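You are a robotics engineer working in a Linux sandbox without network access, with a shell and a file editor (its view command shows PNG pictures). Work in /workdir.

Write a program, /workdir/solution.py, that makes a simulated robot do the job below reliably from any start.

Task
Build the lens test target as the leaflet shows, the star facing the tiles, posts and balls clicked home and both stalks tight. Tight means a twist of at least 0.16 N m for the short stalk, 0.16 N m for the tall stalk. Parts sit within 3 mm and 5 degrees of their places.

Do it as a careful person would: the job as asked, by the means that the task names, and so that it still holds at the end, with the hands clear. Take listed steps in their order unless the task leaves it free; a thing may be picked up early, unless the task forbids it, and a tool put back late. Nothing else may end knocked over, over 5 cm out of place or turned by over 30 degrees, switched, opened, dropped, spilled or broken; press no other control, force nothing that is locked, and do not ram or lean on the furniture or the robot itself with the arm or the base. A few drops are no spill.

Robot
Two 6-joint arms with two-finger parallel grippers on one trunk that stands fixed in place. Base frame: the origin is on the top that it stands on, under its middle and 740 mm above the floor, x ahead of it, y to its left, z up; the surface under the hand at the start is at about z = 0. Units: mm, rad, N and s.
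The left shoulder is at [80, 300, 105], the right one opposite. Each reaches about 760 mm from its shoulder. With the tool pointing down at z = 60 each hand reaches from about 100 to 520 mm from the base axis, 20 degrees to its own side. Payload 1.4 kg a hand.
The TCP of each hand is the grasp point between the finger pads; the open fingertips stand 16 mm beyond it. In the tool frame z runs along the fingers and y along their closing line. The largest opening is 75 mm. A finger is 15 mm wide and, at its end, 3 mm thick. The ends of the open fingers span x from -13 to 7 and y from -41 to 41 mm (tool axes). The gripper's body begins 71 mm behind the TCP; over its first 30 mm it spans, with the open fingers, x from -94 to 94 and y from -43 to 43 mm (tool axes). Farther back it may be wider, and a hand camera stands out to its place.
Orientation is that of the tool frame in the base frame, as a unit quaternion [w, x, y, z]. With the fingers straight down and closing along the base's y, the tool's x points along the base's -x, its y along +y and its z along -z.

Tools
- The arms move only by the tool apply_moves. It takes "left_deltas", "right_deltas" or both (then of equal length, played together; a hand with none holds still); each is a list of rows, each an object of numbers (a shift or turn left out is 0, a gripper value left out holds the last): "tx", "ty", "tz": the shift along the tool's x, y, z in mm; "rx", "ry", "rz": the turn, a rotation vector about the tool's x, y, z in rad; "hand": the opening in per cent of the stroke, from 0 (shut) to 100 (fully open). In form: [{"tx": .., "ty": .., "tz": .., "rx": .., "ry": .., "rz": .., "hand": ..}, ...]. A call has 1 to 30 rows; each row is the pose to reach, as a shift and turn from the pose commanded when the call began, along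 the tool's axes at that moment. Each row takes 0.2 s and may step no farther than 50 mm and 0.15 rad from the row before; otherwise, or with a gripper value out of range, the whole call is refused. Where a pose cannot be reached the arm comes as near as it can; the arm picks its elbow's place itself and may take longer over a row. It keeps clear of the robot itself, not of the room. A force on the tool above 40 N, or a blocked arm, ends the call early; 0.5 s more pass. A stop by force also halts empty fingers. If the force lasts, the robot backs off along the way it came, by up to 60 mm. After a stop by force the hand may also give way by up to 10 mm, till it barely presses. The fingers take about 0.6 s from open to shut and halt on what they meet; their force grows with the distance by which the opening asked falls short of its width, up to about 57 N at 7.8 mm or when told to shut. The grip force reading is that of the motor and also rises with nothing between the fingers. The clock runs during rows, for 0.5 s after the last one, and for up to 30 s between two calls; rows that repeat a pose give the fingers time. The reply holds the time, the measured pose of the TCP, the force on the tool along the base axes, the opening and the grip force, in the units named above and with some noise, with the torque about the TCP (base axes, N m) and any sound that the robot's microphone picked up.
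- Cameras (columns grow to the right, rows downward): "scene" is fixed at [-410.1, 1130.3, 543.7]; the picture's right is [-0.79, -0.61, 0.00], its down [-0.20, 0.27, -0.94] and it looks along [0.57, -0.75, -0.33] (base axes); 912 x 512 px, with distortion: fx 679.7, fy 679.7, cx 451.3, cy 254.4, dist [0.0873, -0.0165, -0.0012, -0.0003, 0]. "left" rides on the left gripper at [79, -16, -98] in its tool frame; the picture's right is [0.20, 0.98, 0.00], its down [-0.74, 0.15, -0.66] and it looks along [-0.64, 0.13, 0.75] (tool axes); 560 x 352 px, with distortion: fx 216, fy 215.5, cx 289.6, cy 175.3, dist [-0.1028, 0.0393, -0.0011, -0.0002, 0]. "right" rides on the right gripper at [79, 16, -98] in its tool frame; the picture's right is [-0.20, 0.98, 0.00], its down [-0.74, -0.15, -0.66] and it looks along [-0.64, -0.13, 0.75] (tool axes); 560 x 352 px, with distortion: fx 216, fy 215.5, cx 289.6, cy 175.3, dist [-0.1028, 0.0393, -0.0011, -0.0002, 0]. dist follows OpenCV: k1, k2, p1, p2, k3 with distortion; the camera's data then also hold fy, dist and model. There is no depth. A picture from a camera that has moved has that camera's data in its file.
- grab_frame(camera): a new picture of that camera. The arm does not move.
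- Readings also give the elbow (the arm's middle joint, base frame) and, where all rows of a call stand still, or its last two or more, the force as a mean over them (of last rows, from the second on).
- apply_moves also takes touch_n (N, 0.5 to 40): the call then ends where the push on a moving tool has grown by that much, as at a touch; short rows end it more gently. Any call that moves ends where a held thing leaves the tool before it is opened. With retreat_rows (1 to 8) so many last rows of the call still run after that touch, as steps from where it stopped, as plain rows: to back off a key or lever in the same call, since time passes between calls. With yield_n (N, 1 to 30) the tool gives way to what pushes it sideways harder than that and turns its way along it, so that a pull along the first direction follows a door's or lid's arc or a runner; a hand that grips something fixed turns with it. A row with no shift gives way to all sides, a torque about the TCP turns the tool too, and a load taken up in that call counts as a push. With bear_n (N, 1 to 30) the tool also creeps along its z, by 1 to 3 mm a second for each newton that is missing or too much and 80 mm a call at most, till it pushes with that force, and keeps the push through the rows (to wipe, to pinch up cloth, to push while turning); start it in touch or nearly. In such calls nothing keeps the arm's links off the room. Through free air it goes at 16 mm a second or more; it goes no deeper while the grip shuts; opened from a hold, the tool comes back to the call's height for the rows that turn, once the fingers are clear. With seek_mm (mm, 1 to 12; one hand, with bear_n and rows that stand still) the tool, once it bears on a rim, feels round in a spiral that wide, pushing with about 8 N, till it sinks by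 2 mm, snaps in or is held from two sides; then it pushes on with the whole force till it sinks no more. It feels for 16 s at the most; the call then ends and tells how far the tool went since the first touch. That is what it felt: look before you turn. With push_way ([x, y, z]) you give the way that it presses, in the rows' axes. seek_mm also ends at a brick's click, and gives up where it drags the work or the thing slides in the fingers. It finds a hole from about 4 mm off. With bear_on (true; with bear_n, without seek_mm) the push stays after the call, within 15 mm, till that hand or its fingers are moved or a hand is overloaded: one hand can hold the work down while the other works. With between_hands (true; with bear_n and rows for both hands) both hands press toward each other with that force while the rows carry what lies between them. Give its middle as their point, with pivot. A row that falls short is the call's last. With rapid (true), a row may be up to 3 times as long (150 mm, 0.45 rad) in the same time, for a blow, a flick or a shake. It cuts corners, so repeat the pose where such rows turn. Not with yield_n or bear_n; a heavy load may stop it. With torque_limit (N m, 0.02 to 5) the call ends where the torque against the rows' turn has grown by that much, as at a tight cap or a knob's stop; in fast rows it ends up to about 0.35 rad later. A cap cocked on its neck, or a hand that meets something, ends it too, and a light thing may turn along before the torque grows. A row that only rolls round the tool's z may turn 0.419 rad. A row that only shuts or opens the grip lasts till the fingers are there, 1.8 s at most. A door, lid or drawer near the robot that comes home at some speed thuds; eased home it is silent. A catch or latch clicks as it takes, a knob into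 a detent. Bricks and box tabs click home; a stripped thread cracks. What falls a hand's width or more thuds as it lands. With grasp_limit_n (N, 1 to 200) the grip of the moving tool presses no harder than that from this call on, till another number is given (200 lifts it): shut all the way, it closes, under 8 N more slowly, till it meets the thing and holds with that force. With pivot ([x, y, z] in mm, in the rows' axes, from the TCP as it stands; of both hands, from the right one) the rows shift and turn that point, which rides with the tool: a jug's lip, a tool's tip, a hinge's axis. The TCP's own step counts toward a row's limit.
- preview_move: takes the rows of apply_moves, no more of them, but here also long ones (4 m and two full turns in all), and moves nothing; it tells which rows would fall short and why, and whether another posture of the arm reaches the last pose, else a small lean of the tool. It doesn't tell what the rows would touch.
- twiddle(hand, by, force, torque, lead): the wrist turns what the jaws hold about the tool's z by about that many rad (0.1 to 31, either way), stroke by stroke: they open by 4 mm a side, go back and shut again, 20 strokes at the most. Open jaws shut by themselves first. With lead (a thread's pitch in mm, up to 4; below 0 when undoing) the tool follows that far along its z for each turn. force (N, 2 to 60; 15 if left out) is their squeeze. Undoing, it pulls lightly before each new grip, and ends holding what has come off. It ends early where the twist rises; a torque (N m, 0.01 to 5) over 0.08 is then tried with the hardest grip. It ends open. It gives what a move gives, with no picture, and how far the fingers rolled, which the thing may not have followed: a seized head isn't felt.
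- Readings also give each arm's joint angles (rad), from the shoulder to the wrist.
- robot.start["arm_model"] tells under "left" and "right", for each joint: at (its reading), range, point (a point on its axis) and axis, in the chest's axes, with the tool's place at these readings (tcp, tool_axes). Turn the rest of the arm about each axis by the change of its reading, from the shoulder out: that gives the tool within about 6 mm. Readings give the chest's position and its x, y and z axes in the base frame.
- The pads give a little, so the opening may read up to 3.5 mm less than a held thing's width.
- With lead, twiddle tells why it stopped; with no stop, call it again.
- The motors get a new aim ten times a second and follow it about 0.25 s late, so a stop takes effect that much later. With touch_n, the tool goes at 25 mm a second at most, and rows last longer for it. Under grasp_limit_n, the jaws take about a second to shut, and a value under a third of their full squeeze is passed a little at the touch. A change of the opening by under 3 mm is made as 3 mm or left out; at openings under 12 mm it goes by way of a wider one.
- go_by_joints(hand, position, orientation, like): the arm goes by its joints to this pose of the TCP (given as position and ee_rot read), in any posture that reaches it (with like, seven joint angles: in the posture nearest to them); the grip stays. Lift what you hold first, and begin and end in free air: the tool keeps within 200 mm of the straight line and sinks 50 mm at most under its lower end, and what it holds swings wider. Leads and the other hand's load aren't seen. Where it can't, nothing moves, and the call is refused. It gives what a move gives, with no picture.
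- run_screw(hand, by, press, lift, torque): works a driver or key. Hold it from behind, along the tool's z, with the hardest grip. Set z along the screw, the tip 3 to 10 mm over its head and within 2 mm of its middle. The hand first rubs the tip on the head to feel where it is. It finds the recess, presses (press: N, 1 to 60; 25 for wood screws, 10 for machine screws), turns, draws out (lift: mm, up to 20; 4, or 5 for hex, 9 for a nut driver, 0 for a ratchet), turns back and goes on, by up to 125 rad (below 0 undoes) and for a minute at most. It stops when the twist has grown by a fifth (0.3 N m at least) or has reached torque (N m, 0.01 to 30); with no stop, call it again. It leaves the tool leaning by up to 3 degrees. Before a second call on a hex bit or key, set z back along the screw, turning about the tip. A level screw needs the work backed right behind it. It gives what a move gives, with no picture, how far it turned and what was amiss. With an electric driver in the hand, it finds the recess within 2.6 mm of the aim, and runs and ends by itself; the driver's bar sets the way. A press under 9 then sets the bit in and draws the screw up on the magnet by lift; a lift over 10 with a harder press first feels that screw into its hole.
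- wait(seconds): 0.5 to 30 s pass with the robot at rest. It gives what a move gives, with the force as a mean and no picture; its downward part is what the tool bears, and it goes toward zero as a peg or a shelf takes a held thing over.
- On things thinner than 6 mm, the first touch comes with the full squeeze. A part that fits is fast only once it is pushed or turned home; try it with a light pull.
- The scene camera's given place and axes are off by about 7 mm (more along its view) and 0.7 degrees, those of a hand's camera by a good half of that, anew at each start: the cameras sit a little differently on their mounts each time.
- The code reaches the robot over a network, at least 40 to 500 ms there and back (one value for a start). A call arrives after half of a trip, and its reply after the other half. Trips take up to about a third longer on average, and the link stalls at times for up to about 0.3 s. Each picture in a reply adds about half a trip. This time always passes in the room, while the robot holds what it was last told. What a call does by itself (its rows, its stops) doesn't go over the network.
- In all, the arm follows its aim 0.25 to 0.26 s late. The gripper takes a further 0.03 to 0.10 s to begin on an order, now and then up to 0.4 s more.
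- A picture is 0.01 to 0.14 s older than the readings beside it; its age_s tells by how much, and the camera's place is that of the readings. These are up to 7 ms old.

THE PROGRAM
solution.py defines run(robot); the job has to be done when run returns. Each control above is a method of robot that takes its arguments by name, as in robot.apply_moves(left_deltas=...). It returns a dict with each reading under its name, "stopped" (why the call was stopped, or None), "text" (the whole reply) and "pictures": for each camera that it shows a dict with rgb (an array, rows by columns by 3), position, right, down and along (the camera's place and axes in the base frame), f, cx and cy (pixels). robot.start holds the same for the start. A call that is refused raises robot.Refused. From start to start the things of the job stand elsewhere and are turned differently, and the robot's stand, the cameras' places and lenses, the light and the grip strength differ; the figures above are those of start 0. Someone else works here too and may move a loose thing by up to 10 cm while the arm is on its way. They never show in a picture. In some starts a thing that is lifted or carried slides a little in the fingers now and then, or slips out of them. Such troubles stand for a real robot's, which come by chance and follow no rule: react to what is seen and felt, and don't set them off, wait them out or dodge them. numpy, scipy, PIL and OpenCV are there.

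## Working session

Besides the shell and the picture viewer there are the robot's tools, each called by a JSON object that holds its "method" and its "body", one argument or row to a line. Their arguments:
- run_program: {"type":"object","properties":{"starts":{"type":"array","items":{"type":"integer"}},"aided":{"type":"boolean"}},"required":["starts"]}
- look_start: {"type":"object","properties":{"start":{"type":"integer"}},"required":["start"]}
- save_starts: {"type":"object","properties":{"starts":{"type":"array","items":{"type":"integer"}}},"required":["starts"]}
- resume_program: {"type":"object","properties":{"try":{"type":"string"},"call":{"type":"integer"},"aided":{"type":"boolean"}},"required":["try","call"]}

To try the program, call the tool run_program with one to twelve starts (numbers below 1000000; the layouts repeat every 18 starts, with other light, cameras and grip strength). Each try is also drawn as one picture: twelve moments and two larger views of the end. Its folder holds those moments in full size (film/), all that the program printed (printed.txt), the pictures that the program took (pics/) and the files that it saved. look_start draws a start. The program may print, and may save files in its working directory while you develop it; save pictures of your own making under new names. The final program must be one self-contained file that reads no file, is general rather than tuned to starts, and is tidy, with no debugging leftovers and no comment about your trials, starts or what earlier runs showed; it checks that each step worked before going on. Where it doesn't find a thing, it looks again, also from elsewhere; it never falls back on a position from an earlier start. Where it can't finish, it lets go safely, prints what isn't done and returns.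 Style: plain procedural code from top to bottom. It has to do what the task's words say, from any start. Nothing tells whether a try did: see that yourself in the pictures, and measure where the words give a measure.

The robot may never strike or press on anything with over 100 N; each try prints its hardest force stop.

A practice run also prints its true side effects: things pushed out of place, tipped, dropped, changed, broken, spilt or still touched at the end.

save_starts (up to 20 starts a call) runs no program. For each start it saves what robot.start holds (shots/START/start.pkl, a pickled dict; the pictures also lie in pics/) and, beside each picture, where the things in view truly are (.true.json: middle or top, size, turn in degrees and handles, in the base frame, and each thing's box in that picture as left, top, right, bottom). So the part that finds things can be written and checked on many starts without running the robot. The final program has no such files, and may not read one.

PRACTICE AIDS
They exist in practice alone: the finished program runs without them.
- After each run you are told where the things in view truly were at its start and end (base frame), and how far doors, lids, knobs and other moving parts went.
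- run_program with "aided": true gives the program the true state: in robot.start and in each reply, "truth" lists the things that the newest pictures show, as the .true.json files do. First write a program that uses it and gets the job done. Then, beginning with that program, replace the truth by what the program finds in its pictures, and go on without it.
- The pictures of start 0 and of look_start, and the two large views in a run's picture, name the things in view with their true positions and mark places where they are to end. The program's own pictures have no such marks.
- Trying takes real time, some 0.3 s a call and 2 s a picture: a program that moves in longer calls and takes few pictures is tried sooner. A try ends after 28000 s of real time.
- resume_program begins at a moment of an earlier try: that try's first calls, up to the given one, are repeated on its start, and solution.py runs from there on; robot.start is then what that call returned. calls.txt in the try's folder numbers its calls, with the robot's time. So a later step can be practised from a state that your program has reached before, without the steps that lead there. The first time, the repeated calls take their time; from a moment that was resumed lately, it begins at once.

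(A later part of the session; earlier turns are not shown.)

```bash
cd /workdir/src; cat 40_* 50_* 55_* 
```

```text
# ---------------------------------------------------------------- fitting shapes to pictures

def make_view(picture):
    axes = np.array([picture["right"], picture["down"], picture["along"]]).T
    return Record(rgb=np.asarray(picture["rgb"], np.uint8), at=pose(picture["position"], Rotation.from_matrix(axes).as_matrix()),
                  lens=np.array([picture["f"], picture.get("fy", picture["f"]), picture["cx"], picture["cy"]], float),
                  bend=np.asarray(picture.get("dist", np.zeros(5)), float), screens=[])


def pixels(view, flat):
    """Pixels of points on the camera's plane at distance 1."""
    k1, k2, p1, p2, k3 = view.bend
    x, y = flat[..., 0], flat[..., 1]
    square = x * x + y * y
    gain = 1 + square * (k1 + square * (k2 + square * k3)) + 2 * (p1 * y + p2 * x)
    return np.stack([x * gain + p2 * square, y * gain + p1 * square], -1) * view.lens[:2] + view.lens[2:]


def project(view, points, border=4):
    """Pixels of points, and which of them lie in the picture."""
    local = (points - view.at[:3, 3]) @ view.at[:3, :3]
    flat = np.clip(local[..., :2] / np.maximum(local[..., 2:], 1), -2, 2)
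    spots = pixels(view, flat)
    size = np.array(view.rgb.shape[1::-1])
    return spots, (local[..., 2] > 15) & ((spots > border) & (spots < size - 1 - border)).all(-1)


def read_at(image, spots):
    """An image's values at any array of pixels."""
    flat = spots.reshape(-1, 2).astype(np.float32)
    padded = np.resize(flat, (len(flat) // 1024 + 1, 1024, 2)) if len(flat) else np.zeros((1, 1, 2), np.float32)
    values = cv2.remap(image, padded, None, cv2.INTER_LINEAR, borderMode=cv2.BORDER_REPLICATE)
    return values.reshape((-1,) + image.shape[2:])[:len(flat)].reshape(spots.shape[:-1] + image.shape[2:]).astype(np.float32)


def unscreened(view, points, screens, grow=1.0):
    """Which points the camera sees past the screens (pairs of shape and pose)."""
    seen = np.ones(len(points), bool)
    for form, at in screens if len(points) else ():
        back = inverse(at)
        seen &= ~screened(form, carry(back, view.at[:3, 3]), carry(back, points), grow)
    return seen


def seen_edges(view, form, at, screens=()):
    """The edge points of a shape that a view should show, in the shape's frame."""
    eye = carry(inverse(at), view.at[:3, 3])
    points, ways, shades, contour = outline(form, eye, view.lens[0])
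    keep = np.flatnonzero(project(view, carry(at, points))[1])
    if len(form.solids) > 1 and len(keep):
        keep = keep[~screened(form, eye, eye + (points[keep] - eye) * (3 if form.silhouette else 1), -0.25)]
    keep = keep[unscreened(view, carry(at, points[keep]), view.screens + list(screens))]
    return points[keep], ways[keep], shades[keep], contour[keep]


def find_edges(view, points, ways, shades, reach):
    """Searches across each expected edge. Gives the normal of the plane through the camera and the edge found,
    scaled so that it measures pixels, and a weight for how clear that edge is."""
    rot, focal = view.at[:3, :3], view.lens[0]
    local, ways = (points - view.at[:3, 3]) @ rot, ways @ rot
    flat = local[:, :2] / local[:, 2:]
    along = unit(ways[:, :2] - flat * ways[:, 2:])
    across = np.c_[-along[:, 1], along[:, 0]]
    offsets = np.arange(-reach - 1.5, reach + 1.51, 0.5)
    grid = across[:, None, None] * offsets[:, None, None] + along[:, None, None] * np.array([-1.2, 0, 1.2])[:, None]
    profile = read_at(view.rgb, pixels(view, flat[:, None, None] + grid / focal)).mean(2)
    slope = (profile[:, 4:] + profile[:, 3:-1] - profile[:, 1:-3] - profile[:, :-4]) / 2
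    strength = np.where(shades[:, None] != 0, np.maximum(slope.mean(2) * shades[:, None], 0), np.sqrt((slope ** 2).mean(2)))
    middle, offsets = strength[:, 1:-1], offsets[3:-3]
    merit = ((middle >= strength[:, :-2]) & (middle > strength[:, 2:])) * np.sqrt(middle) * np.exp(-(offsets / reach) ** 2 / 1.3)
    best, index = merit.argmax(1), np.arange(len(points))
    before, peak, after = (strength[index, best + k] for k in range(3))
    found = offsets[best] + np.clip(0.25 * (before - after) / np.minimum(before - 2 * peak + after, -1e-6), -0.5, 0.5)
    normals = np.c_[across, -(across * flat).sum(1) - found / focal] * focal / local[:, 2:]
    return normals @ rot.T, (merit.max(1) > 0) * np.clip((peak - 2.5) / 7, 0, 1)


def belief(shift, angle):
    """The information of a pose known to so many mm and degrees along the outer axes."""
    return np.diag(1 / np.r_[np.ones(3) * shift, np.ones(3) * angle * DEG] ** 2)


def carried_over(lever):
    """Turns a small step of a pose into the step at a point that lies a lever away."""
    return np.block([[np.eye(3), np.cross(lever, np.eye(3))], [np.zeros((3, 3)), np.eye(3)]])


EDGE_NOISE = 0.7


def fit_shape(form, at, views, reaches, prior, anchor=None, screens=(), slack=0.01):
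    """Moves a shape until its edges meet those in the views, searching by each of the reaches (pixels) in turn.

    The prior ties its middle to the anchor (its first pose, if none is given); slack is how far each camera may lie off.
    The result holds the pose, the information won, the number of edge points in view and the share that was met."""
    anchor = at if anchor is None else anchor
    offsets = np.zeros((len(views), 3))
    result = Record(at=at, info=np.zeros((6, 6)), count=0, support=0.0)
    for reach in reaches:
        looks = []
        for view, offset in zip(views, offsets):
            points, ways, shades, _ = seen_edges(view, form, shifted(at, offset), screens)
            if len(points) > 3:
                normals, weights = find_edges(view, carry(at, points) + offset, ways @ at[:3, :3].T, shades, reach)
                looks.append((points, normals, normals @ view.at[:3, 3], weights, offset))
        if not looks:
            return result
        if form.round_z:
            axis = np.r_[0, 0, 0, at[:3, 2]]
            anchor = pose(anchor[:3, 3], swing(at[:3, 2], anchor[:3, 2]) @ at[:3, :3])
        for _ in range(3):
            lever = carried_over(at[:3, :3] @ form.centre)
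            tie = lever.T @ prior @ lever + (1e8 * np.outer(axis, axis) if form.round_z else 0)
            pull = lever.T @ prior @ gap(anchor @ pose(form.centre), at @ pose(form.centre))
            info, met, updates = 0, [], []
            for points, normals, levels, weights, offset in looks:
                levers = points @ at[:3, :3].T
                misses = ((levers + at[:3, 3] + offset) * normals).sum(1) - levels
                slopes = np.c_[normals, np.cross(levers, normals)]
                trusted = slopes.T * weights / (1 + (2.5 * misses / reach) ** 2) ** 2 / EDGE_NOISE ** 2
                own, push = trusted @ slopes, -trusted @ misses
                give = np.linalg.inv(own[:3, :3] + np.eye(3) / slack ** 2)
                free = give @ (push[:3] - offset / slack ** 2)
                info, pull = info + own - own[:, :3] @ give @ own[:3], pull + push - own[:, :3] @ free
                met.extend(weights * np.exp(-(misses / 0.9) ** 2))
                updates.append((offset, free, give @ own[:3]))
            step = np.linalg.solve(info + tie, pull)
            at = nudge(at, step)
            for offset, free, coupling in updates:
                offset += free - coupling @ step
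        result = Record(at=at, info=info, count=len(met), support=np.mean(met))
    return result


def fits(form, starts, views, reaches, prior, anchor=None, screens=()):
    """The best supported of the fits from several first poses."""
    results = [fit_shape(form, at, views, reaches, prior, anchor, screens) for at in starts]
    return max(results, key=lambda result: result.support)


# ---------------------------------------------------------------- calibrating the arms

def camera_pose(arm, joints, play):
    return true_tool(arm, joints, play) @ arm.mount


ARM_NOISE = np.linalg.inv(belief(0.4, 0.1))


def calibrate(arm):
    """Finds the faults of an arm's readings that best explain its sightings of the base."""
    for _ in range(3):
        info, pull = np.diag(FAULT_SPREAD ** -2.0), -arm.fault / FAULT_SPREAD ** 2
        for sight in arm.sightings:
            camera = camera_pose(arm, sight.joints, sight.play)
            miss = gap(sight.base, camera @ sight.seen)
            lever = carried_over(sight.base[:3, 3] - camera[:3, 3])
            trust = np.linalg.inv(sight.noise + lever @ ARM_NOISE @ lever.T)
            trust = trust / (1 + miss @ trust @ miss / 40)
            slopes = fault_slopes(arm, sight.joints, sight.play, sight.base[:3, 3])
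            info, pull = info + slopes.T @ trust @ slopes, pull + slopes.T @ trust @ miss
        arm.doubt = np.linalg.inv(info)
        arm.fault = arm.fault + arm.doubt @ pull


# ---------------------------------------------------------------- keeping clear

def finger_spheres():
    spheres = []
    for z in (14, 8, 1, -6, -13, -22, -32, -43, -54, -65):
        back, outer = 0.884 * z - 19.8, np.interp(z, (-54, -12, 15), (25.2, 7.5, 2.7))
        for x in np.linspace(6, back, 2 + int(-back / 14)):
            spheres += [(x, y, z, np.interp(z, (-50, 0), (3.5, 1))) for y in (0, outer)]
    return np.array(spheres)


FINGER_SPHERES = finger_spheres()
BODY_SPHERES = np.array([(x, y, z, 11) for x in (-1, -22, -44, -66, -85) for y in (-36, -18, 0, 18, 36) for z in (-75,)]
                        + [(x, y, -90, 14) for x in (-14, -76) for y in (-32, 0, 32)]
                        + [(-44, 0, z, 36) for z in (-110, -140, -170)]
                        + [(x, 0, z, 15) for x, z in ((0, -130), (22, -125), (44, -118), (62, -112))], float)
PEDESTAL = shape([drum([(0, 45), (135, 45)]), solid(np.vstack([oblong(0, 0, z, 84, 214) for z in (0, 8)] + [ring(45, 75, count=8)]), spacing=500)])
# The robot is apt to halt a hand that comes into this zone round a pedestal.
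KEEP_OFF = shape([drum([(20, 76), (90, 76)]), block((-46, 46), (-111, 111), (25, 66), spacing=500)])
POLE = shape([drum([(0, 52), (75, 52)]), solid(np.vstack([ring(30, 70, count=8), ring(30, 900, (-120, 0), 8)]), spacing=500)])


def hand_spheres(hand, width, load=None):
    """Rows of centre and radius that cover the gripper and its load (a shape and its pose), in the tool frame."""
    finger = FINGER_SPHERES + [0, width / 2, 0, 0]
    spheres = [finger, finger * [1, -1, 1, 1], BODY_SPHERES, [(84, -16 * SIDE[hand], -105, 24)]]
    return np.vstack(spheres + ([] if load is None else [part_spheres(*load)]))


def part_spheres(form, at):
    cells = np.unique(np.floor(form.point / 9 + 0.01), axis=0, return_index=True)[1]
    spheres = np.vstack([np.c_[form.point, form.bevel][cells]] + [np.r_[s.corners[0], s.bevel] for s in form.solids if s.ball])
    return np.c_[carry(at, spheres[:, :3]), spheres[:, 3]]


LINK_RADII = np.array([44, 44, 50, 46, 40, 36, 36, 36, 40, 36, 38])
# The robot halts an arm that comes about this near to the other one.
BERTH = 35.0


def link_centres(hand, joints):
    """The centres of spheres that cover the upper arm, the cranked forearm and the motor that stands out from the wrist."""
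    _, points, axes = arm_chain(hand, joints)
    shoulder, elbow, knuckle, wrist = (points[..., index:index + 1, :] for index in range(1, 5))
    crank, shares = np.cross(unit(knuckle - elbow), axes[..., 2:3, :]), np.linspace(0.05, 1, 6)[:, None]
    return np.concatenate([shoulder + (elbow - shoulder) * [[0.5], [0.75], [1]],
                           elbow + (knuckle - elbow) * shares + 58 * crank * (1 - shares),
                           wrist + (knuckle - wrist) * [[0.5], [0]] + axes[..., 4:5, :] * [[35], [58]]], -2)


def distances(form, points, far):
    """How far points in a shape's frame lie outside it, up to far."""
    result = np.full(len(points), float(far))
    near = np.flatnonzero(((points > form.low - far) & (points < form.high + far)).all(1))
    for piece in form.solids if len(near) else ():
        close = near[((points[near] > piece.low - far) & (points[near] < piece.high + far)).all(1)]
        if piece.ball:
            outside = np.linalg.norm(points[close] - piece.corners[0], axis=1) - piece.bevel
        else:
            outside = (points[close] @ piece.planes[:, :3].T + piece.planes[:, 3]).max(1)
        result[close] = np.minimum(result[close], outside)
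    return result


def room(centres, radii, obstacles, enough=25):
    """The least gap between each set of spheres and the obstacles (pairs of shape and pose), up to enough."""
    flat, far = centres.reshape(-1, 3), enough + radii.max()
    least = np.full(len(flat), float(far))
    middle = (flat.min(0) + flat.max(0)) / 2
    spread = np.linalg.norm(flat.max(0) - middle)
    for form, at in obstacles:
        if np.linalg.norm(carry(at, form.centre) - middle) < spread + form.radius + far:
            least = np.minimum(least, distances(form, carry(inverse(at), flat), far))
    return np.minimum((least.reshape(centres.shape[:-1]) - radii).min(-1), enough)


def arm_room(arm, joints, spheres, obstacles, enough=25):
    """The least gap that the arm and the spheres on its tool keep from the obstacles and from the upper arm."""
    tool, points, _ = arm_chain(arm.name, joints)
    upper = unit(points[..., 2:3, :] - points[..., 1:2, :])
    away = carry(tool, spheres[:, :3]) - points[..., 1:2, :]
    away -= upper * np.clip((away * upper).sum(-1, keepdims=True), 0, 264)
    own = (np.linalg.norm(away, axis=-1) - spheres[:, 3] - 45).min(-1)
    hand = room(carry(true_tool(arm, joints), spheres[:, :3]), spheres[:, 3], obstacles, enough)
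    return np.minimum(np.minimum(own, hand), room(link_centres(arm.name, joints), LINK_RADII, obstacles, enough))


def tool_now(arm):
    return true_tool(arm, arm.joints, arm.play)


def held_pose(arm):
    return tool_now(arm) @ arm.grasp


def arm_shapes(arm, berth=0):
    """An arm as pairs of shape and pose: its links, then its gripper. All but the fingers is grown by the berth."""
    wrist = np.array([(-44, 0, -165, 44), (-44, 0, -115, 46), (0, 0, -128, 18), (35, 0, -122, 20), (84, -16 * SIDE[arm.name], -105, 30)])
    links = [globe(centre, radius + berth) for centre, radius in zip(link_centres(arm.name, arm.joints), LINK_RADII)]
    gripper = fingers(arm.name, arm.width).solids + [globe(sphere[:3], sphere[3] + berth) for sphere in wrist]
    return [(shape(links), np.eye(4)), (shape(gripper), tool_now(arm))]


def loose_things(world, without=None):
    return [(part.form, part.at) for part in world.parts if part.at is not None and part is not without]


def obstacles_for(world, arm, without=None):
    other = world.arms[OTHER[arm.name]]
    load = [(other.load.form, held_pose(other))] if other.load and other.load is not without else []
    return world.floors + world.fixtures + loose_things(world, without) + load + arm_shapes(other)
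```

```bash
cd /workdir/src; cat 60_* 70_*
```

```text
# ---------------------------------------------------------------- moving

ROW_KEYS = ("tx", "ty", "tz", "rx", "ry", "rz")
STROKE = 75.0
PLAY = 0.002
LONGEST_LEAD = 75.0
# How far each joint's motor and its link give way, in rad for each N m.
MOTOR_GIVE = 1 / np.array([200, 380, 500, 12, 14, 12])
LINK_GIVE = np.array([0.08, 0.08, 0.09, 0.35, 0.6, 0.3]) * DEG
# Joints of the right arm (the left mirrors them) that keep it out of the way, and that hold its hand high over its side.
PARKED = np.array([-1.2, -0.6, 2.0, 1.2, 0.0, 0.0])
RAISED = np.array([0.1, -0.5, 1.8, 1.2, 0.0, 0.0])


def mirrored(hand, joints):
    return joints * np.array([-SIDE[hand], 1, 1, 1, -SIDE[hand], -SIDE[hand]])


def take_up_play(arm, first_joint):
    arm.play = float(np.clip(arm.play + (first_joint - arm.joints[0]) / PLAY, -1, 1))


def note(world, reply):
    """Keeps the readings of a reply."""
    for arm in world.arms.values():
        joints = read_joints(arm.name, reply)
        take_up_play(arm, joints[0])
        arm.joints, arm.width, arm.force = joints, reply[arm.name + "_width"], np.array(reply[arm.name + "_force"])
    world.snaps += "snap" in reply.get("text", "")
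    return reply


def send(world, arm, path, opening=None, start=None, **options):
    """One call that takes the arm through rows of joints. They count from its readings, unless a start is given."""
    local = inverse(arm_chain(arm.name, arm.joints if start is None else start)[0]) @ arm_chain(arm.name, np.asarray(path))[0]
    rows = [dict(zip(ROW_KEYS, step.tolist())) for step in gap(local, np.eye(4))]
    if opening is not None:
        rows = [dict(row, hand=float(np.clip(100 * opening / STROKE, 0, 100))) for row in rows]
    reply = note(world, world.robot.apply_moves(**{arm.name + "_deltas": rows}, **options))
    arm.aim = arm.joints if reply["stopped"] else path[-1]
    for one in world.arms.values():
        if one.load and one.width < one.held_width / 2:
            part, one.load = one.load, None
            part.at, part.last = None, tool_now(one)[:3, 3]
            raise Failed(f"the {part.name} slipped out of the fingers")
    return reply


def glide(world, arm, goal, pace=14, opening=None, **options):
    """Takes the tool straight to a true pose."""
    start = tool_now(arm)
    step = gap(goal, start)
    count = int(max(np.linalg.norm(step[:3]) / pace, np.linalg.norm(step[3:]) / 0.08)) + 1
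    tools = nudge(start, np.linspace(0, 1, count + 1)[1:, None] * step)
    swivel = joints_for(arm, goal, arm.play)[0][0] - arm.joints[0]
    joints, margin = joints_for(arm, tools, np.clip(arm.play + 4 * swivel / PLAY, -1, 1))
    if margin.min() < -0.02 or count > 30:
        raise Failed(f"the {arm.name} arm does not reach there")
    return send(world, arm, joints, opening, **options)


def settle(world, arm, goal, within):
    """Corrects the soft arm until the tool lies so near to a true pose, or till something is in its way."""
    for _ in range(5):
        miss = gap(goal, tool_now(arm))
        trace("  settle", miss[:3], miss[3:] / DEG)  # dev
        if np.linalg.norm(miss * [1, 1, 0.5, 40, 40, 40]) < within or np.linalg.norm(arm.force) > 13:
            return
        glide(world, arm, nudge(tool_now(arm), 0.65 * miss))


def set_fingers(world, arm, opening):
    """Opens or shuts the fingers, and leaves the arm's aim as it is."""
    return send(world, arm, [arm.aim], opening, start=arm.aim)


def drive(world, arm, joints, count):
    """In touch with something: takes the arm's aim to these joints, wherever the tool itself stays."""
    return send(world, arm, np.linspace(arm.aim, joints, count + 1)[1:], start=arm.aim)


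def retrace(world, arm, rows, **options):
    """In touch with something: takes the arm's aim along rows of joints, from the nearest one on."""
    return send(world, arm, rows[np.abs(rows - arm.aim).sum(1).argmin():], start=arm.aim, **options)


def drive_to(world, arm, tool, pace=4):
    """In touch with something: aims the tool at a true pose."""
    joints = joints_for(arm, tool, arm.play)[0]
    step = gap(*arm_chain(arm.name, np.array([joints, arm.aim]))[0])
    return drive(world, arm, joints, min(30, int(max(np.linalg.norm(step[:3]) / pace, np.linalg.norm(step[3:]) / 0.05)) + 1))


def press(world, arm, tool, point, forces):
    """Presses straight down on a point from a tool pose with each of the forces, till something snaps.
    The soft joints are aimed beyond that pose by as much as they give way, so that the tool keeps it."""
    home, snaps = joints_for(arm, tool, arm.play)[0], world.snaps
    held, points, axes = arm_chain(arm.name, home)
    torques, trim = (np.cross(point - points, -EZ) * axes).sum(1) / 1000, np.zeros(6)
    for force in forces:
        wanted = home + force * torques * LINK_GIVE
        aim = wanted + force * torques * MOTOR_GIVE + trim
        if np.linalg.norm(gap(arm_chain(arm.name, aim)[0], held)[:3]) > LONGEST_LEAD:
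            break
        reply = drive(world, arm, aim, 4)
        trim[3:] += (wanted - arm.joints)[3:]
        trace("  press", force, arm.force, "joints off", (arm.joints - wanted) * 1000, "trim", trim[3:] * 1000, "lead", np.linalg.norm(gap(arm_chain(arm.name, aim)[0], held)[:3]))  # dev
        if world.snaps > snaps or reply["stopped"] or np.linalg.norm(arm.force) > 34:
            break


def spaced(arm, curve, pace):
    """Rows along a dense curve of joints that start and end gently; pace is the longest step in mm."""
    tools = arm_chain(arm.name, curve)[0]
    steps = gap(tools[1:], tools[:-1])
    effort = np.max([np.linalg.norm(steps[:, :3], axis=1) / pace, np.linalg.norm(steps[:, 3:], axis=1) / 0.135,
                     np.abs(np.diff(curve, axis=0)).max(1) / 0.2], 0)
    done = np.r_[0, np.cumsum(effort + 1e-9)]
    count = int(np.ceil(done[-1])) + (2 if done[-1] > 1 else 0)
    strides = np.minimum(1, 0.45 * np.minimum(np.arange(count) + 1, count - np.arange(count)))
    while strides.sum() < done[-1] and count > 1:
        strides = np.insert(strides, count // 2, 1)
    marks = np.cumsum(strides) / strides.sum() * done[-1]
    return np.stack([np.interp(marks, done, column) for column in curve.T], -1)


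def follow(world, arm, curve, opening=None, pace=42):
    """Follows a curve of joints through free air."""
    marks = spaced(arm, curve, pace)
    for piece in np.array_split(marks, 1 + (len(marks) - 1) // 22):
        rows = spaced(arm, np.vstack([arm.joints, piece]), pace)
        reply = send(world, arm, rows, opening)
        miss = gap(arm_chain(arm.name, rows[-1])[0], arm_chain(arm.name, arm.joints)[0])
        if reply["stopped"] or np.linalg.norm(miss[:3]) > 20 or np.linalg.norm(miss[3:]) > 0.15:
            arm.balks += 1
            raise NoWay(f"the {arm.name} arm was held up ({reply['stopped'] or 'it fell short'})")


def bezier(corners, count):
    share = np.linspace(0, 1, count)[:, None]
    return np.hstack([(1 - share) ** 3, 3 * share * (1 - share) ** 2, 3 * share ** 2 * (1 - share), share ** 3]) @ corners


def within_range(joints):
    """The nearest joints that keep off their ends and leave the elbow bent."""
    return np.clip(joints, JOINT_LOW + [0.05, 0.05, 0.6, 0.05, 0.05, 0.05], JOINT_HIGH - 0.05)


def displaced(arm, joints, shift):
    return within_range(arm_solve(arm.name, shifted(arm_chain(arm.name, joints)[0], shift))[0])


def way_out(arm, joints, spheres, obstacles):
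    """The direction, from straight up to straight back, in which the hand best gets clear."""
    back = -arm_chain(arm.name, joints)[0][:3, 2]
    ways = unit(np.array([EZ, EZ + back, back]))
    rows = displaced(arm, joints, ways[:, None] * np.array([10, 20, 35, 55])[:, None])
    return ways[np.argmax(arm_room(arm, rows, spheres, obstacles, 16).sum(1) - [0, 0.5, 1])]


def route(world, arm, start, goal, spheres, obstacles):
    """A curve of joints that keeps well clear, but for its ends, or None.
    The best of some arches is bent further at random for as long as it comes too near to something."""
    hazards = (obstacles, arm_shapes(world.arms[OTHER[arm.name]], BERTH))
    first, last = (np.array([arm_room(arm, joints[None], spheres, things) for things in hazards]) for joints in (start, goal))
    leave, arrive = (way_out(arm, joints, spheres, obstacles) for joints in (start, goal))
    arches = [(0, 0, 0.33), (50, 50, 0.2), (90, 90, 0), (160, 160, 0.1), (160, 40, 0), (40, 160, 0), (160, 160, 0), (260, 260, 0)]
    best = Record(cost=np.inf)
    for attempt in range(100):
        if attempt < len(arches):
            rise, fall, share = arches[attempt]
            middle = np.array([displaced(arm, start + share * (goal - start), rise * leave),
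                               displaced(arm, goal + share * (start - goal), fall * arrive)])
        else:
            middle = within_range(best.middle + world.dice.normal(size=(2, 6)) * [1, 1, 1, 1.6, 1.6, 2] * world.dice.uniform(0.02, 0.3))
        curve = bezier(np.vstack([start, middle, goal]), 200)
        rows = spaced(arm, curve, 10)
        ways = np.cumsum(np.linalg.norm(np.diff(arm_chain(arm.name, np.vstack([start, rows]))[0][:, :3, 3], axis=0), axis=1))
        wanted = np.minimum(16, np.minimum(first + 0.15 * ways, last + 0.15 * (ways[-1] - ways)) - 1.5)
        gaps = np.array([arm_room(arm, rows, spheres, things) for things in hazards])
        lacks = np.maximum(wanted - gaps, 0)
        clear = lacks.max() < 6 and (gaps > np.minimum(first, last).clip(None, 5) - 2).all() and np.abs(curve[:, 4]).max() < 1.4
        cost = (lacks ** 2).sum() + 100 * (not clear) + ways[-1] / 100
        if cost < best.cost:
            best = Record(cost=cost, middle=middle, curve=curve if clear else None)
        if clear and not lacks.any():
            return curve
    return best.curve


def get_clear(world, arm, spheres, obstacles):
    """Draws the empty hand out from among things, till these spheres on its tool have room."""
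    way = way_out(arm, arm.joints, hand_spheres(arm.name, arm.width), obstacles)
    rows = displaced(arm, arm.joints, way * np.arange(0, 121, 10)[:, None])
    count = arm_room(arm, rows, spheres, obstacles, 8).argmax()
    if count:
        trace("get clear", count)  # dev
        follow(world, arm, np.vstack([arm.joints, rows[1:count + 1]]))


def travel(world, arm, goal, opening=None):
    """Takes an arm, with what it holds, to these joints round all known things.
    It goes by way of higher poses if need be, or if it was held up the last time."""
    obstacles = obstacles_for(world, arm)
    spheres = hand_spheres(arm.name, opening or arm.width, arm.load and (arm.load.form, arm.grasp))
    if arm.load is None:
        get_clear(world, arm, spheres, obstacles)
    ends = [displaced(arm, joints, 70 * way_out(arm, joints, spheres, obstacles)) for joints in (arm.joints, goal)]
    for stops in (2 * [[], ends, [mirrored(arm.name, RAISED)]])[arm.balks % 3:][:3]:
        curves = []
        for start, end in itertools.pairwise([arm.joints, *stops, goal]):
            curves.append(route(world, arm, start, end, spheres, obstacles))
            if curves[-1] is None:
                break
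        else:
            trace("travel", arm.name, len(stops)) if stops else None  # dev
            for curve in curves:
                follow(world, arm, curve, opening, 34 if arm.load else 42)
            arm.balks = 0
            return
    raise NoWay(f"there is no clear way for the {arm.name} arm")


# ---------------------------------------------------------------- looking round

# Joints of the right arm (the left mirrors them) from which its camera sees all of its side of the table.
LOOKOUTS = np.array([[0.7, -0.6, 2.0, 1.3, 0.4, -0.6], [0.2, 0.2, 1.5, 1.3, 0.6, -1.6], [-0.1, 0.0, 1.6, 1.3, 0.3, -1.8],
                     [-0.6, -0.7, 2.1, 1.4, 0.5, -1.9], [-0.4, 0.1, 1.4, 1.0, -0.5, -1.9], [-1.0, 0.3, 1.3, 1.4, 0.5, -1.9],
                     [-1.7, 0.2, 1.6, 1.4, 0.9, -1.6], [-0.7, -0.7, 2.1, 1.3, -0.5, 0.9], [1.6, 0.0, 1.8, 1.4, -0.8, 1.9],
                     [0.0, -0.4, 2.2, 1.1, -0.8, 1.9]])
UNSEEN = shape([block((-300, 900), (-900, 900), (0, 145), spacing=5000),
                solid([(x + 0.28 * z, y, z) for x in (435, 900) for y in (-900, 900) for z in (0, 330)], spacing=5000)])


def aim_view(arm, view):
    """Sets a hand camera's view where the arm's calibration puts it."""
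    tool = true_tool(arm, view.joints, view.play)
    view.at = tool @ arm.mount
    view.screens = [(fingers(arm.name, view.width), tool)] + view.blockers


def snap(world, arm):
    view = make_view(world.robot.grab_frame(camera=arm.name)["pictures"][arm.name])
    view.hand, view.joints, view.play, view.width = arm.name, arm.joints, arm.play, arm.width
    view.blockers = arm_shapes(arm)[:1] + arm_shapes(world.arms[OTHER[arm.name]]) + world.trunk
    aim_view(arm, view)
    return view


def is_parked(arm):
    return np.abs(arm.joints - mirrored(arm.name, PARKED)).max() < 0.1


def park(world, arm):
    """Takes an arm out of the way. If it is hemmed in, the other arm goes first."""
    other = world.arms[OTHER[arm.name]]
    try:
        if not is_parked(arm):
            travel(world, arm, mirrored(arm.name, PARKED))
    except NoWay:
        for one in (other, arm):
            travel(world, one, mirrored(one.name, PARKED))


def tour(world, arm, stray=0.0):
    """Pictures from the lookouts of one arm, or from poses that stray so far from them."""
    park(world, world.arms[OTHER[arm.name]])
    views, obstacles = [], obstacles_for(world, arm)
    for number, joints in enumerate(LOOKOUTS):
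        joints = within_range(mirrored(arm.name, joints) + world.dice.uniform(-stray, stray, 6)) if stray else mirrored(arm.name, joints)
        if not stray or arm_room(arm, joints[None], hand_spheres(arm.name, 35), obstacles)[0] > 20:
            with contextlib.suppress(NoWay):
                travel(world, arm, joints, 35 if number % 3 == 0 else 13)
                views.append(snap(world, arm))
    return views


def viewpoints(world, arm, target, near, far, count=200, aside=0):
    """Up to so many sets of joints, picked at random, from which the camera sees a point past all known things; and the camera's poses.
    The point shows above the fingers, by up to an angle aside of the picture's middle."""
    ways = unit(world.dice.normal(size=(10 * count, 3)) + 0.5 * EZ)
    ways[:, 2] = np.abs(ways[:, 2])
    rolls, pans = world.dice.uniform(-1, 1, (2, len(ways), 1))
    rot = swing(EZ, -ways) @ turn(np.pi * rolls * EZ) @ turn(aside * pans * EY) @ turn(-18 * DEG * EX)
    cameras = pose(target + ways * world.dice.uniform(near, far, (len(ways), 1)), rot)
    joints, margin = joints_for(arm, cameras @ inverse(arm.mount))
    keep, obstacles = np.flatnonzero(margin > 0.12)[:count], obstacles_for(world, arm)
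    hazards = obstacles + arm_shapes(world.arms[OTHER[arm.name]], BERTH - 12)
    keep = keep[arm_room(arm, joints[keep], hand_spheres(arm.name, 13), hazards, 30) > 28] if len(keep) else keep
    lines = target + ways[keep, None] * np.linspace(45, near, 16)[:, None]
    keep = keep[room(lines, np.zeros(16), obstacles) > 2] if len(keep) else keep
    return joints[keep], cameras[keep]


def look_round(world, target):
    """Pictures of a place from several sides, taken with the fingers well above whatever may lie there."""
    views, ways = [], np.zeros((1, 3))
    for arm in sorted(world.arms.values(), key=lambda arm: np.linalg.norm(arm_foot(arm.name) - target)):
        if len(views) > 3:
            break
        park(world, world.arms[OTHER[arm.name]])
        joints, cameras = viewpoints(world, arm, target, 220, 420)
        sights = unit(cameras[:, :3, 3] - target)
        merits = (arm_chain(arm.name, joints)[0][:, 2, 3] > 130) * (sights[:, 2] > 0.55) / np.linalg.norm(cameras[:, :3, 3] - target, axis=1)
        for _ in range(min(4 - len(views) // 2, np.count_nonzero(merits))):
            index = (merits * cdist(sights, ways).min(1)).argmax()
            ways = np.vstack([ways, sights[index]])
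            with contextlib.suppress(NoWay):
                travel(world, arm, joints[index], 13)
                views.append(snap(world, arm))
    return views


def new_world(robot):
    trunk = [(POLE, np.eye(4))] + [(PEDESTAL, pose(arm_foot(hand))) for hand in SIDE]
    arms = {hand: Record(name=hand, fault=np.zeros(len(FAULT_SPREAD)), mount=camera_mount(hand), sightings=[], load=None,
                         grasp=None, joints=read_joints(hand, robot.start), aim=None, play=0.0, balks=0) for hand in SIDE}
    world = Record(robot=robot, arms=arms, trunk=trunk, fixtures=trunk, floors=[(UNSEEN, np.eye(4))],
                   parts=new_parts(), snaps=0, astray=False, dice=np.random.default_rng(1), mishaps=(Failed, robot.Refused, ValueError))
    note(world, robot.start)
    return world


def rise(world):
    """Leans both arms back, which lifts the hands straight off whatever they stand over."""
    for arm in world.arms.values():
        lean = np.clip(arm.joints[1] + 0.6, 0, 0.4) * np.eye(6)[1]
        follow(world, arm, np.linspace(arm.joints, arm.joints - lean, 20))
```

```bash
cd /workdir/src; cat 76_* 80_*
```

```text
FINDING_ORDER = ("post", "chart", "ramp", "rail", "tile", "stalk", "ball")
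TABLE_LOW, TABLE_HIGH = np.array([-30, -780]), np.array([600, 780])


def credible(part, result):
    """Bare steel looks much like the mat and the chart shows little from above, so less is asked of them.
    Clear edges make up for a doubtful colour."""
    return result.score > {"post": 0.09, "chart": 0.15}.get(part.kind, 0.2) or result.support > 0.65 and result.colour > 0.1


def settled(world, part, at):
    """A fitted pose put down on the floor, and levelled if it nearly lies in one of the part's ways."""
    centre = pose(part.form.centre)
    for rest in part.rests:
        up = at[:3, :3] @ rest[2, :3]
        if part.form.round_z:
            up = unit(at[:3, 2] * rest[2, 2] + unit(EZ - at[:3, 2] * at[2, 2]) * np.hypot(*rest[2, :2]))
        if np.linalg.norm(up - EZ) * part.form.radius < 2.5:
            at = pose((at @ centre)[:3, 3], swing(up, EZ) @ at[:3, :3]) @ inverse(centre)
    spheres = part_spheres(part.form, at)
    return shifted(at, (floor_at(world, spheres[:, :3]) - spheres[:, 2] + spheres[:, 3]).max() * EZ)


def search(world, parts, views, low=TABLE_LOW, high=TABLE_HIGH):
    """Looks, in the views of a stretch of the table, for those of the parts that have no pose."""
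    for kind in FINDING_ORDER:
        alike = [part for part in parts if part.kind == kind and part.at is None]
        chart = tint_map(world, views, low, high, known_things(world)) if alike else None
        for part in alike:
            result = appraise(world, part, candidates(chart, part), views)
            part.at = squared(world, part, settled(world, part, result.at)) if credible(part, result) else None
            trace("found", part.name, result.score, result.score and result.at[:3, 3])  # dev


def search_plate(world, part, views):
    """Looks for a part on the plate. As both may have the same colour, the places are ranked by their edges alone."""
    form, grid, others = part.form, carry(world.base, level_grid(5, BASE.low, BASE.high).reshape(-1, 3)), known_things(world)[1:]
    images = [np.minimum(tints(view, screens=others)[..., 3:], 0.04) for view in views]
    poses = [spin(EZ, yaw) @ resting(form, rest) for rest in part.rests for yaw in np.arange(0, 2 * np.pi, 9 / form.radius)]
    scores, starts = np.zeros((len(poses), len(grid))), []
    for at, row in zip(poses, scores) if len(views) > 1 else ():
        edges = [carry(at, outline(form, carry(inverse(at), view.at[:3, 3] - world.base[:3, 3]), view.lens[0])[0]) for view in views]
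        row += mean_seen(np.vstack([tints_at(view, image, grid + edge[::1 + len(edge) // 30, None])[..., 0]
                                    for view, image, edge in zip(views, images, edges)]), 15)
        spheres = part_spheres(form, at)
        row *= room(grid[:, None] + spheres[:, :3], spheres[:, 3], others, 1) > -3
    while len(starts) < 12 and scores.any():
        which, cell = np.unravel_index(scores.argmax(), scores.shape)
        starts.append(shifted(poses[which], grid[cell]))
        scores[:, np.linalg.norm(grid - grid[cell], axis=1) < 12] = 0
    result = appraise(world, part, starts, views, belief((6, 6, 2.5), (5, 5, 15)))
    trace("plate", part.name, result.score, result.support, result.score and result.at[:3, 3])  # dev
    if result.support > 0.55 and result.score > 0.13:
        part.at = result.at


def holder_pose(world, part):
    return world.mat @ pose([*HOLDER_PLACES[part.name], MAT.high[2]])


def in_holder(world, part, place):
    return part.name in HOLDER_PLACES and np.linalg.norm(holder_pose(world, part)[:2, 3] - place[:2]) < 12


def squared(world, part, at):
    """A part in its holder may lean, but stands square with it."""
    return pose(at[:3, 3], swing(EZ, at[:3, 2]) @ world.mat[:3, :3]) if in_holder(world, part, at[:3, 3]) and tilt(at) < 0.3 else at


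def find_in_holders(world, parts, views):
    """The posts and the chart are first looked for in their holders on the mat, unless they were carried off."""
    held = [part for part in parts if part.name in HOLDER_PLACES and (part.last is None or in_holder(world, part, part.last))]
    for part in held:
        part.at = holder_pose(world, part)
    for part in held:
        result = appraise(world, part, [part.at @ spin(EY, lean * DEG) for lean in (-3, 3)], views, belief((3, 3, 1), 2), rounds=1)
        part.at = squared(world, part, result.at) if credible(part, result) else None
        trace("found", part.name, result.score, result.score and result.at[:3, 3])  # dev


def find(world, part):
    """Looks for a part round where it last was, then all over the table, and at last on the plate."""
    for attempt in range(4):
        if part.last is not None and attempt % 2 == 0:
            middle, reach = np.clip(part.last[:2], TABLE_LOW + 100, TABLE_HIGH - 100), 170 + 50 * attempt
            views, low, high = look_round(world, np.r_[middle, BASE_TOP]), middle - reach, middle + reach
        else:
            views, low, high = [view for arm in world.arms.values() for view in tour(world, arm, 0.12)], TABLE_LOW, TABLE_HIGH
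        if len(views) > 1:
            part.at, part.lost = None, False
            find_in_holders(world, [part], views)
            search(world, [part], views, np.maximum(low, TABLE_LOW), np.minimum(high, TABLE_HIGH))
        trace("FIND", part.name, attempt, len(views), part.at is not None and part.at[:3, 3])  # dev
        if part.at is not None and not part.lost:
            return
    part.at, part.lost = None, False
    search_plate(world, part, look_round(world, carry(world.base, 20 * EZ)))
    if part.at is None:
        raise Failed(f"the {part.name} is nowhere to be seen")


def floors_of(world):
    return [(TABLE, np.eye(4)), (MAT, world.mat), (HOLDERS, world.mat), (BASE, world.base)]


def take_stock(world, views):
    """Calibrates on the first views, and finds the base and the parts in them."""
    for arm in world.arms.values():
        measure_mount(arm, [view for view in views if view.hand == arm.name])
    for view in views:
        aim_view(world.arms[view.hand], view)
    calibrate_on_base(world, views)
    find_in_holders(world, world.parts, views)
    resight(world, views)
    search(world, world.parts, views)
    world.floors = floors_of(world)
    world.fixtures = world.trunk + [(LEAFLET, world.mat), (OUTSKIRTS, world.mat)]


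def take_stock_again(world, views):
    """Calibrates anew on more views, and mends the parts' poses by them."""
    resight(world, views)
    for part in world.parts:
        if part.at is not None and part.name not in HOLDER_PLACES:
            result = appraise(world, part, [part.at], views)
            trace("again", part.name, result.score, result.score and gap(result.at, part.at) / [1, 1, 1, DEG, DEG, DEG])  # dev
            part.at = settled(world, part, result.at) if credible(part, result) else None
    find_in_holders(world, world.parts, views)
    search(world, world.parts, views)
# ---------------------------------------------------------------- choosing grips

# For each kind of part: how far above its seat it first meets the base or what stands on it.
ENTRY = {"tile": POCKET, "post": SOCKET_HEIGHT, "chart": POST_HEIGHT - GROOVE_FOOT, "rail": 13, "ramp": POCKET,
         "stalk": STUD_HEIGHT, "ball": 9}
HOVER, LIFT, STANDOFF = 12.0, 25.0, 40.0
LOOSE_GAP, WIDE_GAP, NARROW_GAP, RELEASE_GAP = 22.0, 16.0, 8.0, 7.0
CHART_DROPS = (0, 15, 30, 45)


def pinches(azimuths, width, points, pitches, cost=0.0):
    """Grips that close across z on each point (x, y, z, how far along the fingers it lies, cost).
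    At azimuth 0 they close along y; the fingers are pitched from straight down by each angle."""
    grips = []
    for azimuth, point, pitch, flip in itertools.product(azimuths, points, pitches, (0, np.pi)):
        rot = turn(azimuth * DEG * EZ) @ turn(pitch * DEG * EY) @ DOWN @ turn(flip * EZ)
        grips.append((pose(point[:3], rot) @ pose([1, 0, -point[3]]), width, cost + point[4] + (pitch / 70) ** 2))
    return grips


def grip_list(part):
    steep = range(-90, 91, 15)
    if part.kind == "tile":
        return pinches((0, 90), 27.9, [(0, 0, 14.5, 11, 0), (0, 0, 12.5, 11, 0.3), (0, 0, 16, 10.5, 0.3)], range(-40, 41, 10))
    if part.kind == "post":
        points = [(0, 0, z, 3, cost) for z, cost in ((108, 0.3), (90, 0), (70, 0), (50, 0))]
        return pinches((0,), 19.8, points, steep, 0.2) + pinches((90,), 16, points, steep)
    if part.kind == "chart":
        points = [(0, y, z, 5, (y / 70) ** 2 + (90 - z) / 80) for y in range(-66, 67, 22) for z in (90, 70, 50, 25)]
        return pinches((90,), 4, points, range(-110, 111, 10))
    if part.kind == "rail":
        points = [(0, y, z, 11, (y / 50) ** 2 + (z - 7) / 4) for y in range(-66, 67, 22) for z in (7, 9.5)]
        return pinches((90,), 20, points, range(-70, 71, 10))
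    if part.kind == "ramp":
        return pinches((0,), 35.8, [(10, 0, 28, 5, 0), (25, 0, 38, 5, 0.2), (-5, 0, 22, 7, 0.3)], range(-75, 76, 15))
    if part.kind == "stalk":
        top, across = part.form.high[2] - 9, [side * angle for side in (1, -1) for angle in range(30, 141, 10)]
        return (pinches((0, 90), 12.9, [(0, 0, z, 5, abs(top - 13 - z) / 30) for z in np.arange(top - 13, 31, -15)], (0,))
                + pinches((0,), 12.9, [(0, 0, z, along, (along - 8) / 8) for z in (29, top - 9) for along in (8, 11.5)], across)
                + pinches((0,), FOOT_WIDTH, [(0, 0, 7, 7, 0)], across))
    return pinches((0,), 37.9, [(0, 0, BALL_MIDDLE, 4, 0), (0, 0, BALL_MIDDLE, 9, 0.3)], range(-90, 91, 10))


def grips_of(part):
    """The part's grips as arrays: tool pose in the part's frame, width and cost."""
    if not hasattr(part, "grips"):
        at, width, cost = (np.array(column) for column in zip(*grip_list(part)))
        keep = room(carry(at, BODY_SPHERES[:, :3]), BODY_SPHERES[:, 3], [(part.form, np.eye(4))]) > 8
        part.grips = Record(at=at[keep], width=width[keep], cost=cost[keep], ease=0.0)
    return part.grips


def backed(tool, distance):
    return tool @ pose(-distance * EZ)


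def turned_alike(part, at):
    """The poses in which the part fills the same place."""
    return at @ spin(EZ, np.arange(part.turns) * 2 * np.pi / part.turns)


def strain(world, arm, part, stations, openings, ease=0.0):
    """The cost of visiting each row of tool poses at its opening; inf where that is impossible.
    With ease, so many mm less room are asked for."""
    joints, margin = joints_for(arm, stations)
    margin = margin.min(1)
    cost = np.where(margin > 0.04 - 0.015 * ease, 3 * np.clip(1 - margin / 0.25, 0, 1) ** 2, np.inf)
    others, zones = obstacles_for(world, arm, part)[len(world.floors):], [(KEEP_OFF, pose(arm_foot(hand))) for hand in SIDE]

    def batches():
        for opening in np.unique(openings):
            rows = np.flatnonzero(np.isfinite(cost) & (openings == opening))
            for first in range(0, len(rows), 100):
                yield rows[first:first + 100], hand_spheres(arm.name, opening)

    for rows, spheres in batches():
        low = room(carry(stations[rows, 0], spheres[:, :3]), spheres[:, 3] + 7 * (spheres[:, 3] > 10), world.floors, 4)
        cost[rows] += np.where(low > 0.3 - ease, 0.8 * (1 - low / 4) ** 2, np.inf)
    for rows, spheres in batches():
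        side = arm_room(arm, joints[rows], spheres, others, 12).min(1)
        cost[rows] += np.where(side > 1 - ease / 2, 4 * (1 - side / 12) ** 3, np.inf)
        cost[rows] -= room(carry(stations[rows], spheres[:, :3]), spheres[:, 3], zones, 0).min(1).clip(-12) / 2
    return cost


def cheapest(costs, poses):
    """For each grip, the least of its costs over several poses, and that pose."""
    best = costs.argmin(0)
    return costs[best, np.arange(costs.shape[1])], poses[best]


def pick_poses(world, part, at, loosely):
    """The poses that grips may assume for a part that lies so, and their costs. Closing fingers true up a slight twist."""
    if part.form.round_z and tilt(at) < 0.3:
        return turned_alike(part, at)[::2], 0
    if part.form.round_z:
        at = at @ spin(EZ, np.arctan2(-at[2, 1], -at[2, 0]))
    if part.kind == "chart":
        return at @ spin(EY, np.array([0, -2, -4]) * DEG), np.array([0, 0.5, 1.5])
    if not loosely:
        return at[None], 0
    twists = unit(world.dice.normal(size=(80, 3))) * np.linspace(0.1, 0.6, 80)[:, None]
    return at @ pose(part.form.centre, turn(twists)) @ pose(-part.form.centre), 20 * (twists ** 2).sum(1)


def pick_costs(world, arm, part, at, spare, loosely=False):
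    """For each grip: the cost of taking the part with the fingers so much wider than it, and the pose that this assumes."""
    grips, (poses, extra) = grips_of(part), pick_poses(world, part, at, loosely)
    tools = (poses[:, None] @ grips.at).reshape(-1, 4, 4)
    stations = np.stack([tools, backed(tools, 15), backed(tools, STANDOFF), shifted(tools, LIFT * EZ)], 1)
    costs = strain(world, arm, part, stations, np.tile(grips.width + spare, len(poses)))
    costs += 6 * tools[:, 2, 1] ** 2 + 0.5 * (1 + tools[:, 2, 2]) + (spare < WIDE_GAP)
    for hand, tool in part.shunned:
        costs += 4 * (hand == arm.name) * np.exp(-((gap(tools, tool) / [40, 40, 40, 0.4, 0.4, 0.4]) ** 2).sum(1))
    return cheapest(costs.reshape(len(poses), -1) + np.reshape(extra, (-1, 1)), poses)


def put_costs(world, arm, part, grips, poses, hover):
    """For each of the poses and each grip: the cost of lowering the part there from so high, and leaving it."""
    tools = (poses[:, None] @ grips.at).reshape(-1, 4, 4)
    hover = np.repeat(hover * np.ones(len(poses)), len(grips.at))[:, None] * EZ
    stations = np.stack([tools, shifted(tools, hover / 2), shifted(tools, hover), backed(tools, 30)], 1)
    return strain(world, arm, part, stations, np.tile(grips.width + RELEASE_GAP, len(poses)), grips.ease).reshape(len(poses), -1)


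def seat_costs(world, arm, part, grips):
    """For each grip: the cost of seating the part, and the pose in which it is let go.
    A stalk also needs room to turn, and a ball's neck should be in the camera's clear sight."""
    seats, drops = turned_alike(part, world.base @ part.seat), np.array(CHART_DROPS if part.kind == "chart" else [0])
    seats = shifted(seats, drops[:, None] * EZ)
    usable = (grips.at[:, 2, 2] < -0.99) | (part.kind != "stalk")
    costs = np.full((len(seats), len(usable)), np.inf)
    if usable.any():
        chosen = Record(at=grips.at[usable], width=grips.width[usable], ease=grips.ease)
        costs[:, usable] = put_costs(world, arm, part, chosen, seats, ENTRY[part.kind] + HOVER - drops)
    if part.kind == "stalk":
        costs = costs + sum(np.roll(costs, turns, 0).clip(0, 2) for turns in (1, 2, 3))
    if part.kind == "ball":
        cameras = carry(seats[:, None] @ grips.at, arm.mount[:3, 3])[..., None, :]
        sights = cameras + np.linspace(0, 0.7, 6)[:, None] * (seats[0, :3, 3] + HOVER * EZ - cameras)
        costs = costs + 3 - room(sights, np.linspace(35, 8, 6), loose_things(world, part), 9).clip(0) / 3
    return cheapest(costs + drops[:, None] / 12 + grips.cost, seats)


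def free_spots(world, part, rest):
    """Poses on the open mat or table in which the part could be put down, in random order."""
    others, lying = world.fixtures + known_things(world, part), resting(part.form, rest)
    for _ in range(1500):
        place = np.r_[world.dice.uniform((150, -450), (480, 450)), 0]
        at = pose(place + floor_at(world, place) * EZ, turn(world.dice.uniform(0, 2 * np.pi) * EZ)) @ lying
        spheres = part_spheres(part.form, at)
        round_it = (spheres[:, None, :3] + ring(8, 0, count=4)).reshape(-1, 3)
        if np.ptp(floor_at(world, round_it)) == 0 and room(spheres[None, :, :3], spheres[:, 3], others)[0] > 20:
            yield at


def standoff(part, grip):
    """How far a hand has to draw back from a grip to be clear of the part."""
    backs = np.arange(STANDOFF, 131, 10)
    fingertips = carry(backed(grip, backs[:, None]), FINGER_SPHERES[:, :3])
    return backs[np.argmax(room(fingertips, FINGER_SPHERES[:, 3], [(part.form, np.eye(4))], 12))]


def hands_apart(arms, grips, widths):
    """The gap between two hands at two grips of a part, also while they come and go."""
    hands = [hand_spheres(arm.name, width + WIDE_GAP) for arm, width in zip(arms, widths)]
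    near, far = ([carry(backed(grip, back), hand[:, :3]) for hand, grip in zip(hands, grips)] for back in (0, 25))
    return min((cdist(one, two) - hands[0][:, 3:] - hands[1][:, 3]).min() for one, two in (near, (near[0], far[1]), (far[0], near[1])))


def meeting(world, part, arms, grips):
    """A pose in the air in which one hand can pass the part on to the other, and its cost."""
    places = world.dice.uniform((200, -150, 170), (400, 150, 330), (4000, 3))
    poses = pose(places, Rotation.random(len(places), random_state=world.dice).as_matrix()) @ pose(-part.form.centre)
    solved = [joints_for(arm, np.stack([poses @ grip, backed(poses @ grip, standoff(part, grip))], 1)) for arm, grip in zip(arms, grips)]
    margin = np.min([margins.min(1) for _, margins in solved], 0)
    for index in np.argsort(-margin)[:min(12, (margin > 0.1).sum())]:
        rows = [joints[index] for joints, _ in solved]
        gaps = [arm_room(arm, joints, hand_spheres(arm.name, 40, (part.form, inverse(grip))), obstacles_for(world, arm, part)[:-2])
                for arm, joints, grip in zip(arms, rows, grips)]
        if np.min(gaps) >= 25 and cdist(*[link_centres(arm.name, joints[0]) for arm, joints in zip(arms, rows)]).min() > 150:
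            return 3 * np.clip(1 - margin[index] / 0.25, 0, 1) ** 2, poses[index]
    return np.inf, None


def best_meeting(world, part, giver, firsts, totals, bound):
    """The cheapest hand-over that costs less than a bound, if any. totals: the costs of each first grip with each of the part's."""
    arms, best = (giver, world.arms[OTHER[giver.name]]), Record(cost=bound, at=None)
    tries = 16
    for first, second in zip(*np.unravel_index(np.argsort(totals, None)[:2500], totals.shape)):
        if not totals[first, second] < best.cost or not tries:
            break
        grips = (firsts.at[first], part.grips.at[second])
        clear = hands_apart(arms, grips, (firsts.width[first], part.grips.width[second]))
        if clear > 8:
            cost, at = meeting(world, part, arms, grips)
            cost, tries = cost + totals[first, second] + max(0, 20 - clear) / 6, tries - 1
            if cost < best.cost:
                best = Record(cost=cost, at=at, first=first, second=second)
    return best if best.at is not None else None


def best_way(world, part, loosely):
    """The cheapest way to take a part: straight to its seat, by the other hand, or by a spot on the table."""
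    arms, grips, spares = list(world.arms.values()), grips_of(part), (LOOSE_GAP,) if loosely else (WIDE_GAP, NARROW_GAP)
    picks = [[pick_costs(world, arm, part, part.at, spare, loosely) for spare in spares] for arm in arms]
    costs = np.array([[cost for cost, _ in row] for row in picks])
    takes, seats = costs.min(1), np.array([seat_costs(world, arm, part, grips)[0] for arm in arms])

    def way(cost, which, grip, spot=None, passing=None):
        spare = costs[which, :, grip].argmin()
        twist = inverse(part.at) @ picks[which][spare][1][grip]
        return Record(cost=cost, arm=arms[which], grip=twist @ grips.at[grip], width=grips.width[grip],
                      opening=grips.width[grip] + spares[spare], standoff=STANDOFF, spot=spot, passing=passing,
                      grasp=inverse(twist @ grips.at[grip] if part.kind == "ball" else grips.at[grip]))

    def lowest(totals):
        return (totals.min(), *np.unravel_index(totals.argmin(), totals.shape))

    best = way(*lowest(takes + seats))
    for which in range(2) if part.kind not in ("tile", "ball") else ():
        totals = (takes[which] + grips.cost / 2)[:, None] + seats[1 - which] + 3.5
        passing = best_meeting(world, part, arms[which], grips, totals, best.cost)
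        best = way(passing.cost, which, passing.first, passing=passing) if passing else best
    for at in itertools.islice(free_spots(world, part, part.rests[0]), 0 if part.kind == "chart" else 30):
        if best.cost < takes.min() + 6:
            break
        rests = np.array([pick_costs(world, arm, part, at, WIDE_GAP)[0] for arm in arms])
        cost, which, grip = lowest(takes + rests + grips.cost + 4 + (rests + seats).min())
        if cost < best.cost:
            best = way(cost, which, grip, spot=at)
    return best


def at_rest(world):
    """The world as it is when both arms are parked."""
    arms = {hand: Record(**dict(vars(arm), joints=mirrored(hand, PARKED))) for hand, arm in world.arms.items()}
    return Record(**dict(vars(world), arms=arms))


def plan_for(world, part):
    plan = best_way(at_rest(world), part, False)
    if plan.cost > 14 and part.kind not in ("chart", "rail"):
        plan = min(plan, best_way(at_rest(world), part, True), key=lambda way: way.cost)
    if not np.isfinite(plan.cost):
        raise Failed(f"no grip reaches the {part.name}")
    plan.arm = world.arms[plan.arm.name]
    return plan
```

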